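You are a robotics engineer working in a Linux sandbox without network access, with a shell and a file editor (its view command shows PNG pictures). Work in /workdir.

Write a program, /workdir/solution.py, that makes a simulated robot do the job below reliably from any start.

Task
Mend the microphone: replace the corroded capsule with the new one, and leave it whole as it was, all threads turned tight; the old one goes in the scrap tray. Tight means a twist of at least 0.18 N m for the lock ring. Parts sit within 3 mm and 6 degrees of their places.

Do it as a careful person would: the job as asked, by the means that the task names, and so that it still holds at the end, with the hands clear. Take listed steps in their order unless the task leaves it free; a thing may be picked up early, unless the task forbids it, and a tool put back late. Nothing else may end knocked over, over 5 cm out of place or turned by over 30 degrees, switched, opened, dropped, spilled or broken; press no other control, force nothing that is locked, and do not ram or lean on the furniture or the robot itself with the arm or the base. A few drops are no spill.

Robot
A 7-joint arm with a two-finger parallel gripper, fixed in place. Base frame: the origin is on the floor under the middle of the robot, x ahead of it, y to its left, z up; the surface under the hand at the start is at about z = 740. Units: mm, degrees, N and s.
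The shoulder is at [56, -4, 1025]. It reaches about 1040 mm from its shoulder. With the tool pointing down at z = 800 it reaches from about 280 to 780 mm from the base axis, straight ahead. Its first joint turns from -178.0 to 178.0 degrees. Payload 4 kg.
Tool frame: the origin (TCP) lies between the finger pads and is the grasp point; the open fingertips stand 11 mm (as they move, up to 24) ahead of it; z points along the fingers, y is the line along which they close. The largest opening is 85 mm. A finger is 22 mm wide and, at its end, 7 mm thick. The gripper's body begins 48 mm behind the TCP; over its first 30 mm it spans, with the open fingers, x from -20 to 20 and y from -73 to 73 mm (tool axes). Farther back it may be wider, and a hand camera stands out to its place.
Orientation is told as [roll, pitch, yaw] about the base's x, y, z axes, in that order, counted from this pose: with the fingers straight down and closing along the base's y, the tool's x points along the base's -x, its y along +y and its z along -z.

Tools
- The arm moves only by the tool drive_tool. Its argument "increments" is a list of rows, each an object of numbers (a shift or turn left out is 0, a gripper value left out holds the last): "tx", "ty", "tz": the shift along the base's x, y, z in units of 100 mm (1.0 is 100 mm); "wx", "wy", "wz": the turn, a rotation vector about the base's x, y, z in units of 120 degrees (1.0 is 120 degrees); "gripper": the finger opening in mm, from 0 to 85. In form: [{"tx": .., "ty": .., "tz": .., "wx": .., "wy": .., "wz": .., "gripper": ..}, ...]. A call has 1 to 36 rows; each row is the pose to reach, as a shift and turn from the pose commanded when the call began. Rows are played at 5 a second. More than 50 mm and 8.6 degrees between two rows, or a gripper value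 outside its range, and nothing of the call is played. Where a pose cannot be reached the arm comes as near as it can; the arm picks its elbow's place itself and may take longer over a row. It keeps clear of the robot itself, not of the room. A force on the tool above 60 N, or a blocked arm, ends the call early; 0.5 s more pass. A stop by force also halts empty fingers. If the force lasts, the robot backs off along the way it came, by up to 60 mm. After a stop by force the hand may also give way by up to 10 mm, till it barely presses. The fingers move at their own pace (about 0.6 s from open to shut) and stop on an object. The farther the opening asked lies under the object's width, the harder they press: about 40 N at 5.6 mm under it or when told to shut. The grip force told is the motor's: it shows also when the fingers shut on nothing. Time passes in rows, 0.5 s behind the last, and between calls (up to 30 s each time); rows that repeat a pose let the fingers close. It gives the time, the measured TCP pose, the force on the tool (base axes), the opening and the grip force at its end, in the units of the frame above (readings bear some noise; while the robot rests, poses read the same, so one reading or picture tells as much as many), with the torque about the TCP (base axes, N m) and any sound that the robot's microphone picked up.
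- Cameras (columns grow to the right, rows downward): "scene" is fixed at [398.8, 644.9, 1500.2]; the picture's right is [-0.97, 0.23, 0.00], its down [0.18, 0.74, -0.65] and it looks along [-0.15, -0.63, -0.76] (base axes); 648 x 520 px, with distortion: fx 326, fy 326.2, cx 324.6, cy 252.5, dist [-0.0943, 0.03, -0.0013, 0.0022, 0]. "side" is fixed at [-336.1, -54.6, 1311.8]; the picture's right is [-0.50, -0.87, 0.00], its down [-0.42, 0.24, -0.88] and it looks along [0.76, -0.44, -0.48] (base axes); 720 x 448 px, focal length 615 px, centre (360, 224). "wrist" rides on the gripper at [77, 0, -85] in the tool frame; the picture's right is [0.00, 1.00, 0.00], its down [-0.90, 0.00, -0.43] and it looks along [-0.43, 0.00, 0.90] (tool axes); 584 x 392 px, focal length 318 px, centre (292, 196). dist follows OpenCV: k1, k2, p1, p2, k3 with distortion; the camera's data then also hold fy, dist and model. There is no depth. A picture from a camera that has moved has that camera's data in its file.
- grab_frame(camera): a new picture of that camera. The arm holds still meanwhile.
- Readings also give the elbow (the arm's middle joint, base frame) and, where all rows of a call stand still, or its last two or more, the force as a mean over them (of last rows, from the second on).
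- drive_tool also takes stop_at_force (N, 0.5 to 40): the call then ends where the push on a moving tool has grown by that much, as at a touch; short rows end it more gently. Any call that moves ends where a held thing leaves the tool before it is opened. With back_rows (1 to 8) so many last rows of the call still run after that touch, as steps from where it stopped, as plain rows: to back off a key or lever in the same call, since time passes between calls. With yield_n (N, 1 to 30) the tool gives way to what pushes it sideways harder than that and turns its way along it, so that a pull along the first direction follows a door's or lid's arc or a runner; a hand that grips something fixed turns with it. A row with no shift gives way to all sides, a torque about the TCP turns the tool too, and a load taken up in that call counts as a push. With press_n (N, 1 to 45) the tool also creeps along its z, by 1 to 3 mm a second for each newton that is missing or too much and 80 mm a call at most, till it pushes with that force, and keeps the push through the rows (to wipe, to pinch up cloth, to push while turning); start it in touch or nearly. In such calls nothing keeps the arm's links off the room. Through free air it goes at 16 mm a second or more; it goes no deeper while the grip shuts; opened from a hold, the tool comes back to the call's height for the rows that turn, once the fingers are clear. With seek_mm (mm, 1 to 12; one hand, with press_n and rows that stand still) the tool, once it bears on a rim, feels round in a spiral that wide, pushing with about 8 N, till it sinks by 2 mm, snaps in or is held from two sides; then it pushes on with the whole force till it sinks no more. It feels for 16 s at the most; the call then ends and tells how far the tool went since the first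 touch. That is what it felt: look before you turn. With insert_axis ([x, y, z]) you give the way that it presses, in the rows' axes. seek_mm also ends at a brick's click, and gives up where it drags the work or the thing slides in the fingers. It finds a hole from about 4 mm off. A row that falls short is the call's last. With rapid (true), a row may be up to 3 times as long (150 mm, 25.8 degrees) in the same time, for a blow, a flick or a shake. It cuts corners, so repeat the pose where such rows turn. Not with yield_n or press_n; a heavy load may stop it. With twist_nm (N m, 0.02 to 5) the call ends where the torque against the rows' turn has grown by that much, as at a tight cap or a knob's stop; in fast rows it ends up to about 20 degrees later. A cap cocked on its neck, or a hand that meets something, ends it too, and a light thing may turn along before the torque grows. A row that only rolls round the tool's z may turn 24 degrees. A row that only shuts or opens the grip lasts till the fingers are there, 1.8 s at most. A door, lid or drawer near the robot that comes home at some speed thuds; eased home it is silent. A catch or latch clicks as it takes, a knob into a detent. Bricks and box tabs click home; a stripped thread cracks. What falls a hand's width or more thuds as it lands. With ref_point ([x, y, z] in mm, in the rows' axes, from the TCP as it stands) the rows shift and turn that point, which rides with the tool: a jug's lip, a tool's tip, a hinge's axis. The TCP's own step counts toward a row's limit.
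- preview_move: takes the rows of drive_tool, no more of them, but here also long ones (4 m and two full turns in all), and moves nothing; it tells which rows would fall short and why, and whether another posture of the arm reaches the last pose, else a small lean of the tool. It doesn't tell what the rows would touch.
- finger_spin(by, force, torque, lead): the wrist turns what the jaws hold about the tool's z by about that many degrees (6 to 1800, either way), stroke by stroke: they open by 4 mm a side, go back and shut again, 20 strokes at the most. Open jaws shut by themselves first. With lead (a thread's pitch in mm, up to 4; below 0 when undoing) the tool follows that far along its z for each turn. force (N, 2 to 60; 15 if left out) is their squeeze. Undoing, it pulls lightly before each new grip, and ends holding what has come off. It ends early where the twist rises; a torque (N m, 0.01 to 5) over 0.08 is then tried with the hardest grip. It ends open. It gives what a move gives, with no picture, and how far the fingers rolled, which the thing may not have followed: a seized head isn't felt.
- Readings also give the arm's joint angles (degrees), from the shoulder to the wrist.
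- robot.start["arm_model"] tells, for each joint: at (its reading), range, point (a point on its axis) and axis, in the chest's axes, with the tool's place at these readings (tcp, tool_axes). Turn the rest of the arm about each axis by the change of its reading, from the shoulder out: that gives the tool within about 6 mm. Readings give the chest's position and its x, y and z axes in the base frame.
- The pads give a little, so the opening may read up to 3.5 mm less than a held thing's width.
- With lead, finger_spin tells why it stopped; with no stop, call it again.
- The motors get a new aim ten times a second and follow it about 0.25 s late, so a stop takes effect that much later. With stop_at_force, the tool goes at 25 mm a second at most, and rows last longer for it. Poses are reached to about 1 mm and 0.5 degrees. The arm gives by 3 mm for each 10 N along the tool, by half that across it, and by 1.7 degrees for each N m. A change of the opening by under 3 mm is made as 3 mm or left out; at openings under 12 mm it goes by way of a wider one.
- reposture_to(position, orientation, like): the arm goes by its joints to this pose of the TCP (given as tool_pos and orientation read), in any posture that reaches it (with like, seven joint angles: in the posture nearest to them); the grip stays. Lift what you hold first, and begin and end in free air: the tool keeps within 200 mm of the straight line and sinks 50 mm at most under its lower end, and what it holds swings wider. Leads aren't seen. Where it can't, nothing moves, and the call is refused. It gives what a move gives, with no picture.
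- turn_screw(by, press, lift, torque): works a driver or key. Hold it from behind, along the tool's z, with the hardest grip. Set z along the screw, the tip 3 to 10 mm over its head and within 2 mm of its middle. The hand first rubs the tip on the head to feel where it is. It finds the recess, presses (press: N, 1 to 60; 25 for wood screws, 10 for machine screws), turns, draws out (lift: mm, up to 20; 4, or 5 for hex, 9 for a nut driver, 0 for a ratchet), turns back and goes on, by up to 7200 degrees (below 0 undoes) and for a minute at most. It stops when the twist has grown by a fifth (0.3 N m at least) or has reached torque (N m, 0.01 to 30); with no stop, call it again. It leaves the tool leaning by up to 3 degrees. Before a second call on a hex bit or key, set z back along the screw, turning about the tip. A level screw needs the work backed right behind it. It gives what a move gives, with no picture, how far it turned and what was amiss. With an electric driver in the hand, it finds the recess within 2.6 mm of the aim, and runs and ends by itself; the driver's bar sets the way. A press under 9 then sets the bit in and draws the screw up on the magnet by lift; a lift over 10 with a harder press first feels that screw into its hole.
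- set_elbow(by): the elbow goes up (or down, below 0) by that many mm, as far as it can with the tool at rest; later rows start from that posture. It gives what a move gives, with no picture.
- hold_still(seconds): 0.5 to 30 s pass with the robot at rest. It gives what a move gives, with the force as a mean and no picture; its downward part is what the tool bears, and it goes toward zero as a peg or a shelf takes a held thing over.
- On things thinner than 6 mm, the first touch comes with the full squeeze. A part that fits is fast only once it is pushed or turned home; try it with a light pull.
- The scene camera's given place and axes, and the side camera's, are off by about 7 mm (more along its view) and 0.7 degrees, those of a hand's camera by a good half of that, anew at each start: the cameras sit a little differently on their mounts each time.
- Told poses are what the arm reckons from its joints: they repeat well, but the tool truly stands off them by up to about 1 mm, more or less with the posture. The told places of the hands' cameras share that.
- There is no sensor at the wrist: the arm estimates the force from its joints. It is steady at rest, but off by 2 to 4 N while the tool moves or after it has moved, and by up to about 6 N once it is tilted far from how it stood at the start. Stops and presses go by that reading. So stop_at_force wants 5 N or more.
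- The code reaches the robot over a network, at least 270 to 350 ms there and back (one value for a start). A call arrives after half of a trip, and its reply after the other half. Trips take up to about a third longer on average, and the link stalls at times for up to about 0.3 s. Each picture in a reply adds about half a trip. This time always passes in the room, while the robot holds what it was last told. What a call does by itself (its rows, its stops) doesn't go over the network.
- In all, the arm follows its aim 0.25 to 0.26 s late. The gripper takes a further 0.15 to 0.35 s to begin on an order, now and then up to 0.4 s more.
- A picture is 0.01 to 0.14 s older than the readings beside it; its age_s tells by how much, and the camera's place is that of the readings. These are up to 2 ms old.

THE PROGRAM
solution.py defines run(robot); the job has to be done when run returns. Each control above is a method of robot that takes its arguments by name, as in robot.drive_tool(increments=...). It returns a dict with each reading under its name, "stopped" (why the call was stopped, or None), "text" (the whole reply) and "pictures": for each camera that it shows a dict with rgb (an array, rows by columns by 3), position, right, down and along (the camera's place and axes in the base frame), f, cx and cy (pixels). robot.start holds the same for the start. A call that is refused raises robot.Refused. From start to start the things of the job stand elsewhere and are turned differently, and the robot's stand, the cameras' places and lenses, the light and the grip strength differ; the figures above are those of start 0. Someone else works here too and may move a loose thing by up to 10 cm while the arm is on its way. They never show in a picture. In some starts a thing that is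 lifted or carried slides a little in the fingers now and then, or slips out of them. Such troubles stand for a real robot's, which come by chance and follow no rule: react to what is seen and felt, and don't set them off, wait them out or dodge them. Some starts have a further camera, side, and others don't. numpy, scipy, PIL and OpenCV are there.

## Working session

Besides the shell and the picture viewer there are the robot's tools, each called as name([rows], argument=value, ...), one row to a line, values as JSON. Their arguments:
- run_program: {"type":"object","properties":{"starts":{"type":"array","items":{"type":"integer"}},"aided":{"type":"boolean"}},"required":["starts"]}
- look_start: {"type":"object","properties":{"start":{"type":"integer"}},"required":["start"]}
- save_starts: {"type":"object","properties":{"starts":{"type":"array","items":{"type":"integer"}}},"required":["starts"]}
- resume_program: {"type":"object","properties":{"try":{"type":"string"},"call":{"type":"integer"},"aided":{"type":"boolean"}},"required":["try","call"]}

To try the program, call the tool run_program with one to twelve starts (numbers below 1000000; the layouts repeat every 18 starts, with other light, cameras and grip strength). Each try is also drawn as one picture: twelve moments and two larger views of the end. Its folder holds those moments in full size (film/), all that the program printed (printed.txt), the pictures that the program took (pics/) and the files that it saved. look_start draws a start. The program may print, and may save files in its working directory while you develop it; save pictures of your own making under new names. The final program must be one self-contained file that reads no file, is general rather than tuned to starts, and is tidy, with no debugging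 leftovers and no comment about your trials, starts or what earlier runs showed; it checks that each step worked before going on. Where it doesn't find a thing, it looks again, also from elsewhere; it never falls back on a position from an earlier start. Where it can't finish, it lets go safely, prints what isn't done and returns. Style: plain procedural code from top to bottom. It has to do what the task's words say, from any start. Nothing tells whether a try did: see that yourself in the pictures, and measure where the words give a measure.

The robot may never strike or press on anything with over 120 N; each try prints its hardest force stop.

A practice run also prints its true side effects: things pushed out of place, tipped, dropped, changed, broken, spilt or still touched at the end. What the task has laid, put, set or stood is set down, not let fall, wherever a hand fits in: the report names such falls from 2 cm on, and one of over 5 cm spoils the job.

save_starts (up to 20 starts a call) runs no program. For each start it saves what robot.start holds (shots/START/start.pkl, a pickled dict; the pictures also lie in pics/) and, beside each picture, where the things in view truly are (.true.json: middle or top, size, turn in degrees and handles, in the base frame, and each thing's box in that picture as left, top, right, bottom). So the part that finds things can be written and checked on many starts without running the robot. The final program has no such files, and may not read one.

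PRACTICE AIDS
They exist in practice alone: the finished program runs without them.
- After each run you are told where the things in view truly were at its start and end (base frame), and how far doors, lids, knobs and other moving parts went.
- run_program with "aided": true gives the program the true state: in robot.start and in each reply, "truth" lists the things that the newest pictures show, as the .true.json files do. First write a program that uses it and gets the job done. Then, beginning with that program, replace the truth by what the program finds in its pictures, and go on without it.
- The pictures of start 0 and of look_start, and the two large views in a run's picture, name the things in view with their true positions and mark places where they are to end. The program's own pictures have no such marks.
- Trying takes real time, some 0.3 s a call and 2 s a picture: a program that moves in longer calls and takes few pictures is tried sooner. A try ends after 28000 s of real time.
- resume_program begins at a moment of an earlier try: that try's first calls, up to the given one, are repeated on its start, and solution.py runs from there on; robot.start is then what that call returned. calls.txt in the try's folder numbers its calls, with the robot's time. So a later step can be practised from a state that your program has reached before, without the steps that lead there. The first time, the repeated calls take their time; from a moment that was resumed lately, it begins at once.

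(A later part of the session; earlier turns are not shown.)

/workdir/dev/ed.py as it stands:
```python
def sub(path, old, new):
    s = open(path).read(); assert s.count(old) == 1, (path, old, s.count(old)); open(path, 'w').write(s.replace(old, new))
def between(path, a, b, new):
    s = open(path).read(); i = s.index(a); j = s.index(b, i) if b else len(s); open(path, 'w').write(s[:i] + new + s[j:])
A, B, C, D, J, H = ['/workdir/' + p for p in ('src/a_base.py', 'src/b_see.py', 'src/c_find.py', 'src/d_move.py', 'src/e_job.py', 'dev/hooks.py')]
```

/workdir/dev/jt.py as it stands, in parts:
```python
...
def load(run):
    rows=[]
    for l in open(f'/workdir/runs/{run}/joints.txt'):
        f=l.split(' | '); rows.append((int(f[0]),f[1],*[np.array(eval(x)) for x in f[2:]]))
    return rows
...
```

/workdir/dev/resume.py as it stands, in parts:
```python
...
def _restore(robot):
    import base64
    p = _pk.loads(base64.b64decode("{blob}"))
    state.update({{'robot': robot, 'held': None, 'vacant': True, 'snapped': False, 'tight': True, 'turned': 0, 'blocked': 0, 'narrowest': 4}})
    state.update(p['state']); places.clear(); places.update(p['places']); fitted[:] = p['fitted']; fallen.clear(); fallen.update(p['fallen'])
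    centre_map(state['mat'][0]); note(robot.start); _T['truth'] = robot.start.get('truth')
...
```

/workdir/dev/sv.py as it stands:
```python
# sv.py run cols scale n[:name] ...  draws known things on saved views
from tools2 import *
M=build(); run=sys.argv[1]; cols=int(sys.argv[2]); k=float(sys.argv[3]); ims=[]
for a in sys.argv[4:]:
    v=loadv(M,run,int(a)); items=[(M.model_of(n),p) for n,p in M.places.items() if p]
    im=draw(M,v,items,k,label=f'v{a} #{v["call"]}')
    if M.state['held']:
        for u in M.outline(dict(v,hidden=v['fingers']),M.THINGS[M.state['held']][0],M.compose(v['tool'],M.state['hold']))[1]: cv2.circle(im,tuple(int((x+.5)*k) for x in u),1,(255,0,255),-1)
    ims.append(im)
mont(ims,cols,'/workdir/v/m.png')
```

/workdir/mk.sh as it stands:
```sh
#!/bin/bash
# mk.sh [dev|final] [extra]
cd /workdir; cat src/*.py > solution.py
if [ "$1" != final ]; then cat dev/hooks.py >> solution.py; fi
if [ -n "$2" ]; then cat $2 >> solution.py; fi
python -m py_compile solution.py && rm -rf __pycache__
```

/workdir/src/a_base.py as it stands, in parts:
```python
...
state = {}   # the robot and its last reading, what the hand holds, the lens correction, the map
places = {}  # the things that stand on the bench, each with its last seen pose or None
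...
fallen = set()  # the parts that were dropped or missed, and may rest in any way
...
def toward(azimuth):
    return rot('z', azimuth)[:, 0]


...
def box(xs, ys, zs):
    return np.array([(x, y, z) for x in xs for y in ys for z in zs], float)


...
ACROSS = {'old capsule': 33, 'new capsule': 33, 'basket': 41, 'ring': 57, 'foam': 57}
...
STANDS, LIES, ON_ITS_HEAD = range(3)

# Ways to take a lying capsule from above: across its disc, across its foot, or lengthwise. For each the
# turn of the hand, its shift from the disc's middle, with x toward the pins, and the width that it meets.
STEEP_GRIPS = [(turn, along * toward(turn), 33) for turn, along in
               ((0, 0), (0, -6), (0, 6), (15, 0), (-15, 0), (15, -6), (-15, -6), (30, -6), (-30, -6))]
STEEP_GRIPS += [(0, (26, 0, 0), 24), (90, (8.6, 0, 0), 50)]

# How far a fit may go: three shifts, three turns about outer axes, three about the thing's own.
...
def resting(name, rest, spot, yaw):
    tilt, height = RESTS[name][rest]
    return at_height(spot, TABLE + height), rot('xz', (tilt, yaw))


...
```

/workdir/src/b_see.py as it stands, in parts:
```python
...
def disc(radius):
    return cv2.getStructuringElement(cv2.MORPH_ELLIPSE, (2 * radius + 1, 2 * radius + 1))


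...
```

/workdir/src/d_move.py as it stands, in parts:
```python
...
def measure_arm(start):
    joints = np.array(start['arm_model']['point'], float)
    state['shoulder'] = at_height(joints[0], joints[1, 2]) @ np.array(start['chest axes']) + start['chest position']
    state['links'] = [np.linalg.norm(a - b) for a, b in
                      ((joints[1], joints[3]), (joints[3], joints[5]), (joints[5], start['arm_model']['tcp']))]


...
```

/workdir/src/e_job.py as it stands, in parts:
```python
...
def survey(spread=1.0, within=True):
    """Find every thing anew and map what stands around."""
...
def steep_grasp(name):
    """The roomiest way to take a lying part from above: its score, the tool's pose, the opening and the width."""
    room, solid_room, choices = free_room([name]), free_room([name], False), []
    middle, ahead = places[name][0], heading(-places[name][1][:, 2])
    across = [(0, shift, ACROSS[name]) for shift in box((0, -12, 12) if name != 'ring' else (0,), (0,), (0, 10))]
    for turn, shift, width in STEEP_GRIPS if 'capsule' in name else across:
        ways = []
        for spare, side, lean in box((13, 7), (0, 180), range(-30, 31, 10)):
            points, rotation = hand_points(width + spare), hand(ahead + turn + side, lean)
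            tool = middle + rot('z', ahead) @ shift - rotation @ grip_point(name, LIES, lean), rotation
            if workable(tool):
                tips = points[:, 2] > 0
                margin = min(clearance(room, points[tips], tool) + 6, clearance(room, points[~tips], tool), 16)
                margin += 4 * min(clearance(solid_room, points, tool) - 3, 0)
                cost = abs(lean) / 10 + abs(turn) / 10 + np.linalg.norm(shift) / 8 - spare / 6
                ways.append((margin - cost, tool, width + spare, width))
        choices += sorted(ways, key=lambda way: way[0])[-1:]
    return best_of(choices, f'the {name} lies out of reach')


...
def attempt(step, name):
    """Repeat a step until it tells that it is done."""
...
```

```bash
cd /workdir && python dev/sv.py 038_start13 2 1.2 62 63 64 65 && grep -n "DROP\|MOVED\|SLID" runs/038_start13/log.txt | cut -c1-200; grep -n "best_of" runs/038_start13/log.txt | cut -c1-200 | tail -14; cat dev/drop.py; cat dev/resume.py
```

```text
95:    !! DROP ring row 3 [439.2, -286.7, 903.9] None None
96:    !! SLID ring #104 in tool [ 1.2  0.3 16.2] -> [ 1.5 -2.3 80.9] T [438.0, -289.0, 823.0] y-104.0 t0 tool <[ 439.2 -286.7  903.9] yaw 172.9 tilt 0.4> gap 0.00
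134:    !! DROP basket row 5 [323.3, -311.5, 944.8] None None
135:    !! SLID basket #145 in tool [ 0.7  0.3 15.7] -> [ 73.5 -19.9 182.8] T [385.0, -356.0, 762.0] y56.0 t94 tool <[ 323.3 -311.5  944.8] yaw -50.7 tilt 0.1> gap 0.00
161:        !! MOVED holder #173 [ 350. -393.  749.] -> T [349.0, -397.0, 749.0] y-132.0 t0 tool <[ 394.3 -365.3  780.7] yaw -39.5 tilt 9.8>
176:        !! MOVED new capsule #184 [ 350. -393.  773.] -> T [349.0, -397.0, 773.0] y-79.0 t0 tool <[ 383.5 -355.7  779.3] yaw -39.0 tilt 0.0>
232:        !! MOVED new capsule #231 [ 349. -397.  773.] -> T [351.0, -400.0, 773.0] y-80.0 t0 tool <[ 373.1 -346.1  780.8] yaw -39.8 tilt 10.0>
234:        !! MOVED holder #232 [ 349. -397.  749.] -> T [351.0, -401.0, 749.0] y-133.0 t0 tool <[ 373.2 -347.   780.7] yaw -39.9 tilt 10.2>
291:        !! MOVED new capsule #280 [ 351. -400.  773.] -> T [353.0, -403.0, 773.0] y-80.0 t0 tool <[ 383.5 -355.   780.7] yaw -39.3 tilt 9.9>
306:        !! MOVED holder #292 [ 351. -401.  749.] -> T [353.0, -404.0, 749.0] y-133.0 t0 tool <[ 394.1 -364.1  780.7] yaw -40.0 tilt 9.8>
77:  < best_of (36.68, <[ 416.  -160.8  766. ] yaw 10.0 tilt 0.0>)
118:  < best_of (36.53, <[ 316.  -240.8  748. ] yaw -20.0 tilt 0.0>)
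132:  < best_of (35.24, <[ 276.  -320.8  770. ] yaw -20.0 tilt 0.0>)
158:    < best_of (-70.25, <[ 394.1 -364.1  776.2] yaw -39.9 tilt 10.0>, 48.00, 41)
173:    < best_of (-71.04, <[ 384.5 -355.9  774.6] yaw -40.0 tilt 0.0>, 48.00, 41)
188:    < best_of (-71.75, <[ 375.7 -348.5  776.2] yaw -40.4 tilt 10.0>, 48.00, 41)
202:    < best_of (-75.83, <[ 384.9 -356.3  766.2] yaw -40.1 tilt 10.0>, 48.00, 41)
216:    < best_of (-77.33, <[ 394.  -364.   766.2] yaw -40.1 tilt 10.0>, 48.00, 41)
230:    < best_of (-78.33, <[ 374.3 -347.6  766.2] yaw -39.9 tilt 10.0>, 48.00, 41)
246:    < best_of (-70.25, <[ 393.8 -363.9  776.2] yaw -39.8 tilt 10.0>, 48.00, 41)
260:    < best_of (-71.04, <[ 384.4 -356.2  776.2] yaw -39.7 tilt 10.0>, 48.00, 41)
274:    < best_of (-71.75, <[ 375.5 -348.8  776.2] yaw -40.0 tilt 10.0>, 48.00, 41)
288:    < best_of (-75.83, <[ 383.7 -355.3  766.2] yaw -40.0 tilt 10.0>, 48.00, 41)
303:    < best_of (-77.33, <[ 393.6 -363.9  766.2] yaw -40.1 tilt 10.0>, 48.00, 41)
_T.update(drop={'new capsule':0.08,'old capsule':0.2,'foam':0.2,'ring':0.2,'basket':0.2}, lift=0.4, early=8)
# resume.py RUN VIEW  -> prints python that restores the program's state from a saved view
import sys, pickle, glob, base64
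p = pickle.load(open(sorted(glob.glob(f'/workdir/runs/{sys.argv[1]}*/v{int(sys.argv[2]):03d}.pkl'), key=len)[0], 'rb'))
blob = base64.b64encode(pickle.dumps({k: p[k] for k in ('state', 'places', 'fitted', 'fallen')})).decode()
print(f'''
def _restore(robot):
    import base64
    p = _pk.loads(base64.b64decode("{blob}"))
    state.update({{'robot': robot, 'held': None, 'vacant': True, 'snapped': False, 'tight': True, 'turned': 0, 'blocked': 0, 'narrowest': 4}})
    state.update(p['state']); places.clear(); places.update(p['places']); fitted[:] = p['fitted']; fallen.clear(); fallen.update(p['fallen'])
    centre_map(state['mat'][0]); note(robot.start); _T['truth'] = robot.start.get('truth')
''')
```

View /workdir/v/m.png

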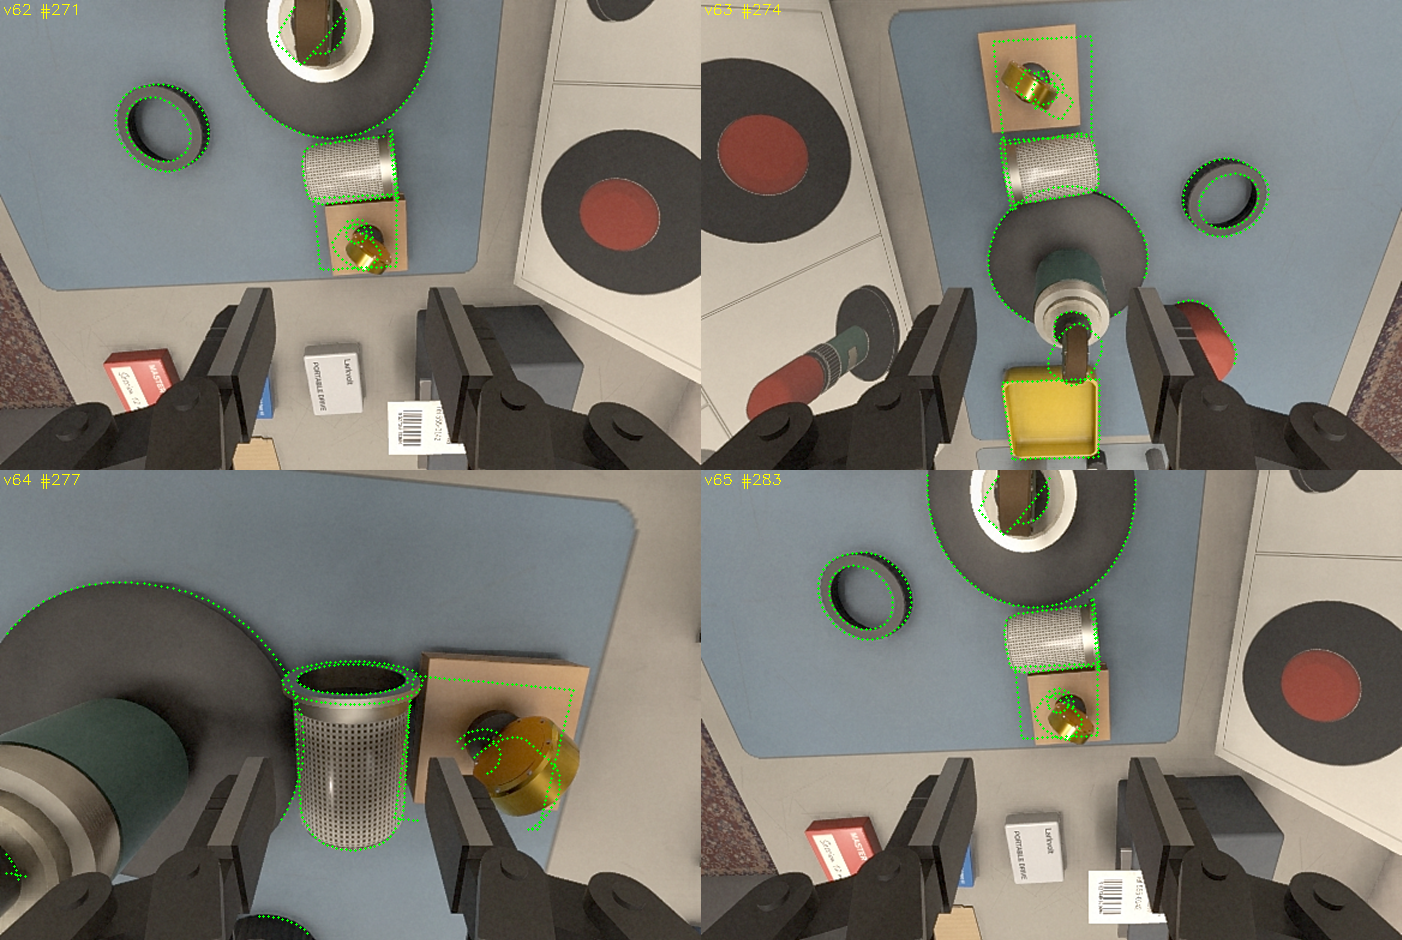

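```bash
cd /workdir && sed -n 130,162p runs/038_start13/log.txt | cut -c1-200; cat dev/x4.py | cut -c1-200 | tail -30; grep -n "def run\|def _run\|_run" dev/hooks.py
```

```text
  > lift_off basket #143 t440
  < lift_off True
  < best_of (35.24, <[ 276.  -320.8  770. ] yaw -20.0 tilt 0.0>)
  > set_down <[ 276.  -320.8  770. ] yaw -20.0 tilt 0.0> #144 t444
    !! DROP basket row 5 [323.3, -311.5, 944.8] None None
    !! SLID basket #145 in tool [ 0.7  0.3 15.7] -> [ 73.5 -19.9 182.8] T [385.0, -356.0, 762.0] y56.0 t94 tool <[ 323.3 -311.5  944.8] yaw -50.7 tilt 0.1> gap 0.00
    #145 drive_tool {} t 449.60 [323.3, -311.5, 944.8] F [0.3, 2.3, 0.9] Mz -0.04 gap 0.00 33.70 [] the held thing left the tool
    #146 hold_still {'seconds': 1} t 451.40 [323.3, -311.5, 944.8] F [0.2, 2.1, 0.9] Mz -0.04 gap 0.00 34.10 [] 
> find_lost #146 t451
  > survey #149 t456
    #154 reposture_to {'position': [424.5, -248.7, 1100.0], 'orientation': [-0.4, 25.2, 134.8], 'like': [-29.974046224410586, 20.0, 0.0, 90.0, 0.0, 70.0, -10.683380185432497]} t 465.50 [424.5, -248.5,
    fit (v30, v31, v32) moved [-0.4 -0.   0. ] turn [ 0.   0.  -1.3] q 0.76
    fit (v30, v31, v32) moved [-3.1 -2.7  0. ] turn [0.  0.  3.4] q 0.65
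    fit (v30, v31, v32) moved [-0.2 -0.   0. ] turn [0.  0.  0.1] q 0.70
    fit (v30, v31, v32) moved [-2. -2.  0.] turn [-0.1  0.5  0.9] q 0.82
    fit (v30, v31, v32) moved [ 0.5 -0.2  0. ] turn [0. 0. 0.] q 0.88
    fit (v30, v31, v32) moved [ 0.3 -0.5  0. ] turn [0. 0. 0.] q 0.85
< find_lost None ['microphone', 'holder', 'tray', 'new capsule', 'foam', 'ring', 'basket'] ['old capsule']
> take_off basket #156 t468
  > stand_up basket #156 t468
    > locate basket True #156 t468
      #157 reposture_to {'position': [424.5, -37.6, 1100.3], 'orientation': [0.0, 25.2, 134.7], 'like': [11.604553744642457, 20.0, 0.0, 90.0, 0.0, 70.0, -39.32532048744005]} t 471.30 [424.4, -37.3, 11
      search basket None [0.25, 0.24, 0.23, 0.22, 0.22] T [385.0, -356.0, 762.0] y56.0 t94
      fit (v33, v34) moved [-1.4  4.7  0. ] turn [ 2.3  0.3 12.7] q 0.10
      search basket <[ 383.9 -355.4  762.2] yaw -129.6 tilt 85.7> [0.78, 0.78, 0.77, 0.66, 0.65] T [385.0, -356.0, 762.0] y56.0 t94
      search basket <[ 384.4 -355.9  762.2] yaw -130.0 tilt 85.0> [0.7, 0.7, 0.68, 0.62, 0.62] T [385.0, -356.0, 762.0] y56.0 t94
      fit (v35, v36) moved [-0. -0.  0.] turn [-0. -0.  0.] q 0.70
    < locate (v35, v36) <[ 384.4 -356.   762.2] yaw -129.9 tilt 85.0> T [385.0, -356.0, 762.0] y56.0 t94
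    < best_of (-70.25, <[ 394.1 -364.1  776.2] yaw -39.9 tilt 10.0>, 48.00, 41)
    fit (v37) moved [-0.   0.1  0. ] turn [0.  0.  0.4] q 0.57
        #172 drive_tool {'stop_at_force': 7} t 509.80 [394.1, -363.5, 780.9] F [-1.8, 2.6, 1.1] Mz 0.05 gap 48.00 0.10 [] stopped in row 2: the force on the tool changed by as much as was asked; the c
        !! MOVED holder #173 [ 350. -393.  749.] -> T [349.0, -397.0, 749.0] y-132.0 t0 tool <[ 394.3 -365.3  780.7] yaw -39.5 tilt 9.8>
        #173 drive_tool {'stop_at_force': 7} t 511.20 [394.3, -365.3, 780.7] F [0.2, 1.8, 2.0] Mz -0.02 gap 48.00 0.10 [] stopped in row 1: the force on the tool changed by as much as was asked; the c

def _restore(robot):
    import base64
    p = _pk.loads(base64.b64decode("gASV0AUAAAAAAAB9lCiMBXN0YXRllH2UKIwEbGVuc5SMFm51bXB5Ll9jb3JlLm11bHRpYXJyYXmUjAxfcmVjb25zdHJ1Y3SUk5SMBW51bXB5lIwHbmRhcnJheZSTlEsAhZRDAWKUh5RSlChLAUsGhZRoB4wFZHR5cGWU
    state.update({'robot': robot, 'held': None, 'vacant': True, 'snapped': False, 'screwed on': np.inf, 'blocked': 0, 'narrowest': 4})
    state.update(p['state']); places.clear(); places.update(p['places']); fitted[:] = p['fitted']; fallen.clear(); fallen.update(p['fallen'])
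    centre_map(state['mat'][0]); note(robot.start); _T['truth'] = robot.start.get('truth')

def _run(robot):
    _restore(robot); survey()
    attempt(stand_up, 'new capsule')
120:_run = run
121:def run(robot):
123:    try: _run(r)
```

```bash
cd /workdir && cp -r src src_v38 && cat > dev/p90.py <<'EOF'
from ed import *
sub(J, """    across = [(0, shift, ACROSS[name]) for shift in box((0, -12, 12) if name != 'ring' else (0,), (0,), (0, 10))]
    for turn, shift, width in STEEP_GRIPS if 'capsule' in name else across:
""", """    for turn, shift, width in STEEP_GRIPS[name]:
""")
sub(A, """# Ways to take a lying capsule from above: across its disc, across its foot, or lengthwise. For each the
# turn of the hand, its shift from the disc's middle, with x toward the pins, and the width that it meets.
STEEP_GRIPS = [(turn, along * toward(turn), 33) for turn, along in
               ((0, 0), (0, -6), (0, 6), (15, 0), (-15, 0), (15, -6), (-15, -6), (30, -6), (-30, -6))]
STEEP_GRIPS += [(0, (26, 0, 0), 24), (90, (8.6, 0, 0), 50)]
""", """# Ways to take a lying part from above, across or lengthwise. For each the turn of the hand, its shift
# from the part's middle, with x toward the lower end, and the width that it meets.
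CAPSULE_GRIPS = [(turn, along * toward(turn), 33) for turn, along in
                 ((0, 0), (0, -6), (0, 6), (15, 0), (-15, 0), (15, -6), (-15, -6), (30, -6), (-30, -6))]
CAPSULE_GRIPS += [(0, (26, 0, 0), 24), (90, (8.6, 0, 0), 50)]
STEEP_GRIPS = {
    'old capsule': CAPSULE_GRIPS,
    'new capsule': CAPSULE_GRIPS,
    'basket': [(0, shift, 41) for shift in box((0, -12, 12), (0,), (0, 10))] + [(90, (0, 0, 0), 60)],
    'ring': [(0, shift, 57) for shift in box((0,), (0,), (0, 10))],
    'foam': [(0, shift, 57) for shift in box((0, -12, 12), (0,), (0, 10))] + [(90, (-2.5, 0, 0), 57)],
}
""")
EOF
cd dev && python p90.py && cd .. && grep -n "^ *#*15[0-9]\|^ *#*16[0-9]" runs/038_start13/calls.txt | cut -c1-120 | head -20
python dev/resume.py 038_start13 32 > dev/x4.py && cat >> dev/x4.py <<'EOF'
def _run(robot):
    _restore(robot); measure_arm(_R0) if False else None
    survey()
    state['vacant'] = ~ndimage.binary_erosion(state['clutter'] > 0, disc(4))
    fallen.add('basket'); places['basket'] = resting('basket', LIES, np.array([323.,-311,740]), 0)
    attempt(take_off, 'basket')
EOF
python - <<'EOF'
import pickle
p=pickle.load(open('/workdir/runs/038_start13/v032.pkl','rb'))
print(p['state'].keys(), p['fitted'], p['fallen'], list(p['places']), p['state'].get('held'))
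EOF
sed -n 100,135p dev/hooks.py
```

```text
150:150 454.2 s drive_tool
151:151 456.4 s drive_tool
152:152 459.3 s drive_tool
153:153 459.6 s grab_frame
154:154 462.8 s drive_tool
155:155 463.1 s grab_frame
156:156 465.5 s reposture_to
157:157 468.3 s drive_tool
158:158 468.6 s grab_frame
159:159 471.3 s reposture_to
160:160 475.6 s drive_tool
161:161 475.9 s grab_frame
162:162 480.9 s drive_tool
163:163 483.1 s drive_tool
164:164 483.4 s grab_frame
165:165 488.6 s drive_tool
166:166 488.9 s grab_frame
167:167 493.9 s drive_tool
168:168 496.1 s drive_tool
169:169 496.4 s grab_frame
dict_keys(['lens', 'held', 'shoulder', 'links', 'mat', 'hold']) ['old capsule'] [] ['microphone', 'holder', 'tray', 'new capsule', 'foam', 'ring'] None
_search = search
def search(views, name, *a):
    _say('spots', str([s[:2].round().tolist() for s in a[0]])) if _T.get('verbose') else 0
    _T['quiet'] = True; _T['qs'] = []
    r = _search(views, name, *a); _T['quiet'] = False
    _say('search', name, r, str(sorted(_T['qs'])[::-1][:5]), _tr(name)); return r
_close_on = close_on
def close_on(name, *a):
    r = _close_on(name, *a)
    if name in _T.get('rel', {}): _T['grip_rel'] = _T['rel'][name]
    else: _T.pop('grip_rel', None)
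    return r
_held = lambda *a: ('hold', state.get('hold'), 'world', compose(tool_pose(), state['hold']) if state.get('hold') else None, _tr(state['held']))
for _n, _a in dict(find_microphone=lambda: (state['lens'], state['mat']), survey=None, locate=lambda n, *a: (places[n], _tr(n)), close_on=lambda *a: _held() + ('gap', state['reading']['finger_gap'], state['reading']['finger_force']), measure_hold=_held,
                   set_down=None, tip_over=None, stand_up=None, find_lost=lambda: (str(list(places)), str(fitted)), plug_in=None, scrap=None, unscrew=None, screw_tight=None, in_tray=lambda: (_tr('old capsule'),), seated=lambda n: (_tr(n),), give_up=None, lift_off=None, fell_back=None, press_home=lambda t: (_tr('new capsule'),), slide_on=lambda n, t: (_tr(n),), hover=None, descend=None,
                   take_off=None, scrap_old_capsule=None, bring_down=lambda n, *a: (_tr(n),), fit_new_capsule=None, put_back=None, best_of=None).items():
    if _n in globals(): _wrap(_n, _a)
_give_up = give_up
def give_up():
    _say(_tb.format_exc()); _give_up()
_run = run
def run(robot):
    t0 = _tm.time(); r = _Robot(robot)
    try: _run(r)
    except Exception:
        _say(_tb.format_exc()); print(_tb.format_exc()[-120:])
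    print('calls', r.calls, 'pics', r.pics, 'sim', state['reading']['time_s'], 'real', round(_tm.time() - t0))
```

```bash
cd /workdir && sed -i 's/_restore(robot); measure_arm(_R0) if False else None/_restore(robot)/' dev/x4.py && ./mk.sh dev dev/x4.py && awk 'length>120' src/*.py | head; ls runs | tail -3
```

```text
038_start67
038_start68
038_start69
```

resume_program(try="038_start13", call=158, aided=true)

```text
start 13: the program ran to its end; ended at 610 s after 55 calls; force stops 0; side effects: none; picture: runs/039_start13/film.png
truly, at the start (base frame, mm): studio microphone middle [438.0, -289.0, 783.0], turned -142.0 degrees; foam windshield middle [438.0, -289.0, 862.0], turned -142.0 degrees; capsule middle [359.0, -468.0, 750.0], turned -109.0 degrees; lock ring middle [438.0, -289.0, 820.0], turned -142.0 degrees; scrap tray top [573.0, -184.0, 744.0], turned 45.0 degrees; label middle [290.0, -538.0, 815.0], turned -135.0 degrees; safety tape middle [153.0, -422.0, 748.0], turned -139.0 degrees; drive middle [217.0, -486.0, 748.0], turned -133.0 degrees; capsule holder middle [350.0, -393.0, 749.0], turned -135.0 degrees; master tape middle [88.0, -357.0, 748.0], turned -132.0 degrees; label feeder middle [319.0, -566.0, 777.0], turned -135.0 degrees; mailer left inner wall middle [43.0, -485.0, 741.0], turned to 0.0 degrees (shut 90.0, open 0.0); mailer left wall top middle [17.0, -511.0, 741.0], turned to 0.0 degrees (shut 90.0, open 0.0); mailer left outer wall middle [-10.0, -538.0, 741.0], turned to -0.0 degrees (shut 90.0, open 0.0); mailer left back ear middle [42.0, -609.0, 741.0], turned to 0.0 degrees (shut 90.0, open 0.0); mailer left lid wing middle [100.0, -676.0, 741.0], turned to 0.0 degrees (shut 90.0, open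 0.0)
truly, at the end (base frame, mm): studio microphone middle [438.0, -289.0, 783.0], turned -142.0 degrees; mesh basket middle [213.0, -240.0, 770.0], turned -31.0 degrees; foam windshield middle [417.0, -161.0, 768.0], turned -132.0 degrees; capsule middle [348.0, -395.0, 773.0], turned -79.0 degrees; lock ring middle [317.0, -242.0, 748.0], turned -124.0 degrees; corroded capsule middle [438.0, -289.0, 842.0], turned 38.0 degrees; scrap tray top [573.0, -184.0, 744.0], turned 45.0 degrees; master tape middle [88.0, -357.0, 748.0], turned -132.0 degrees; safety tape middle [153.0, -422.0, 748.0], turned -139.0 degrees; capsule holder middle [348.0, -395.0, 749.0], turned -132.0 degrees; drive middle [217.0, -486.0, 748.0], turned -133.0 degrees; label middle [290.0, -538.0, 815.0], turned -135.0 degrees; mailer left inner wall middle [43.0, -485.0, 741.0], turned to 0.0 degrees (shut 90.0, open 0.0); label feeder middle [319.0, -566.0, 777.0], turned -135.0 degrees; mailer left wall top middle [17.0, -511.0, 741.0], turned to 0.0 degrees (shut 90.0, open 0.0); scrap tray middle [573.0, -184.0, 751.0], turned -135.0 degrees
truly, parts that move: mailer left inner wall turns from 90 (shut) to 0 (open) degrees: 0 at the start, 0 to 0 on the way, 0 at the end; mailer left wall top turns from 90 (shut) to 0 (open) degrees: 0 at the start, 0 to 0 on the way, 0 at the end; mailer left outer wall turns from 90 (shut) to 0 (open) degrees: -0 at the start, -0 to -0 on the way, -0 at the end; mailer left back ear turns from 90 (shut) to 0 (open) degrees: 0 at the start, 0 to 0 on the way, 0 at the end; mailer left lid wing turns from 90 (shut) to 0 (open) degrees: 0 at the start, 0 to 0 on the way, 0 at the end
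calls 55 pics 13 sim 609.7 real 97
```

```bash
cd /workdir && ./mk.sh final && grep -n "truth\|open(\|pickle\|_say\|_T\b" solution.py; wc -l solution.py; python -m pyflakes solution.py 2>/dev/null; tail -30 solution.py; md5sum solution.py
```

```text
1426 solution.py
    places.update(dict.fromkeys(('microphone', 'holder', 'tray', 'new capsule')))
    fitted[:] = ['old capsule', 'basket', 'ring', 'foam']
    note(robot.start)
    measure_arm(robot.start)


def run(robot):
    begin(robot)
    to_mount = ('new capsule', 'basket', 'ring', 'foam')
    left = ['scrapping the old capsule'] + [f'seating the {name}' for name in to_mount]
    try:
        find_microphone()
        survey()
        for name in [name for name, pose in places.items() if not pose]:
            locate(name)
        attempt(stand_up, 'new capsule')
        survey()
        state['vacant'] = ~ndimage.binary_erosion(state['clutter'] > 0, disc(4))
        for name in ('foam', 'ring', 'basket'):
            attempt(take_off, name)
        attempt(scrap, 'old capsule')
        left.remove('scrapping the old capsule')
        for name in to_mount:
            if mount(plug_in if name == 'new capsule' else put_back, name):
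                left.remove(f'seating the {name}')
        rise(60)
    except Exception as trouble:
        print(f'stopping: {trouble}')
        give_up()
    print('not done: ' + ', '.join(left) if left else 'the microphone is mended')
5e059fb1621937a081d4d23124711b80  solution.py
```

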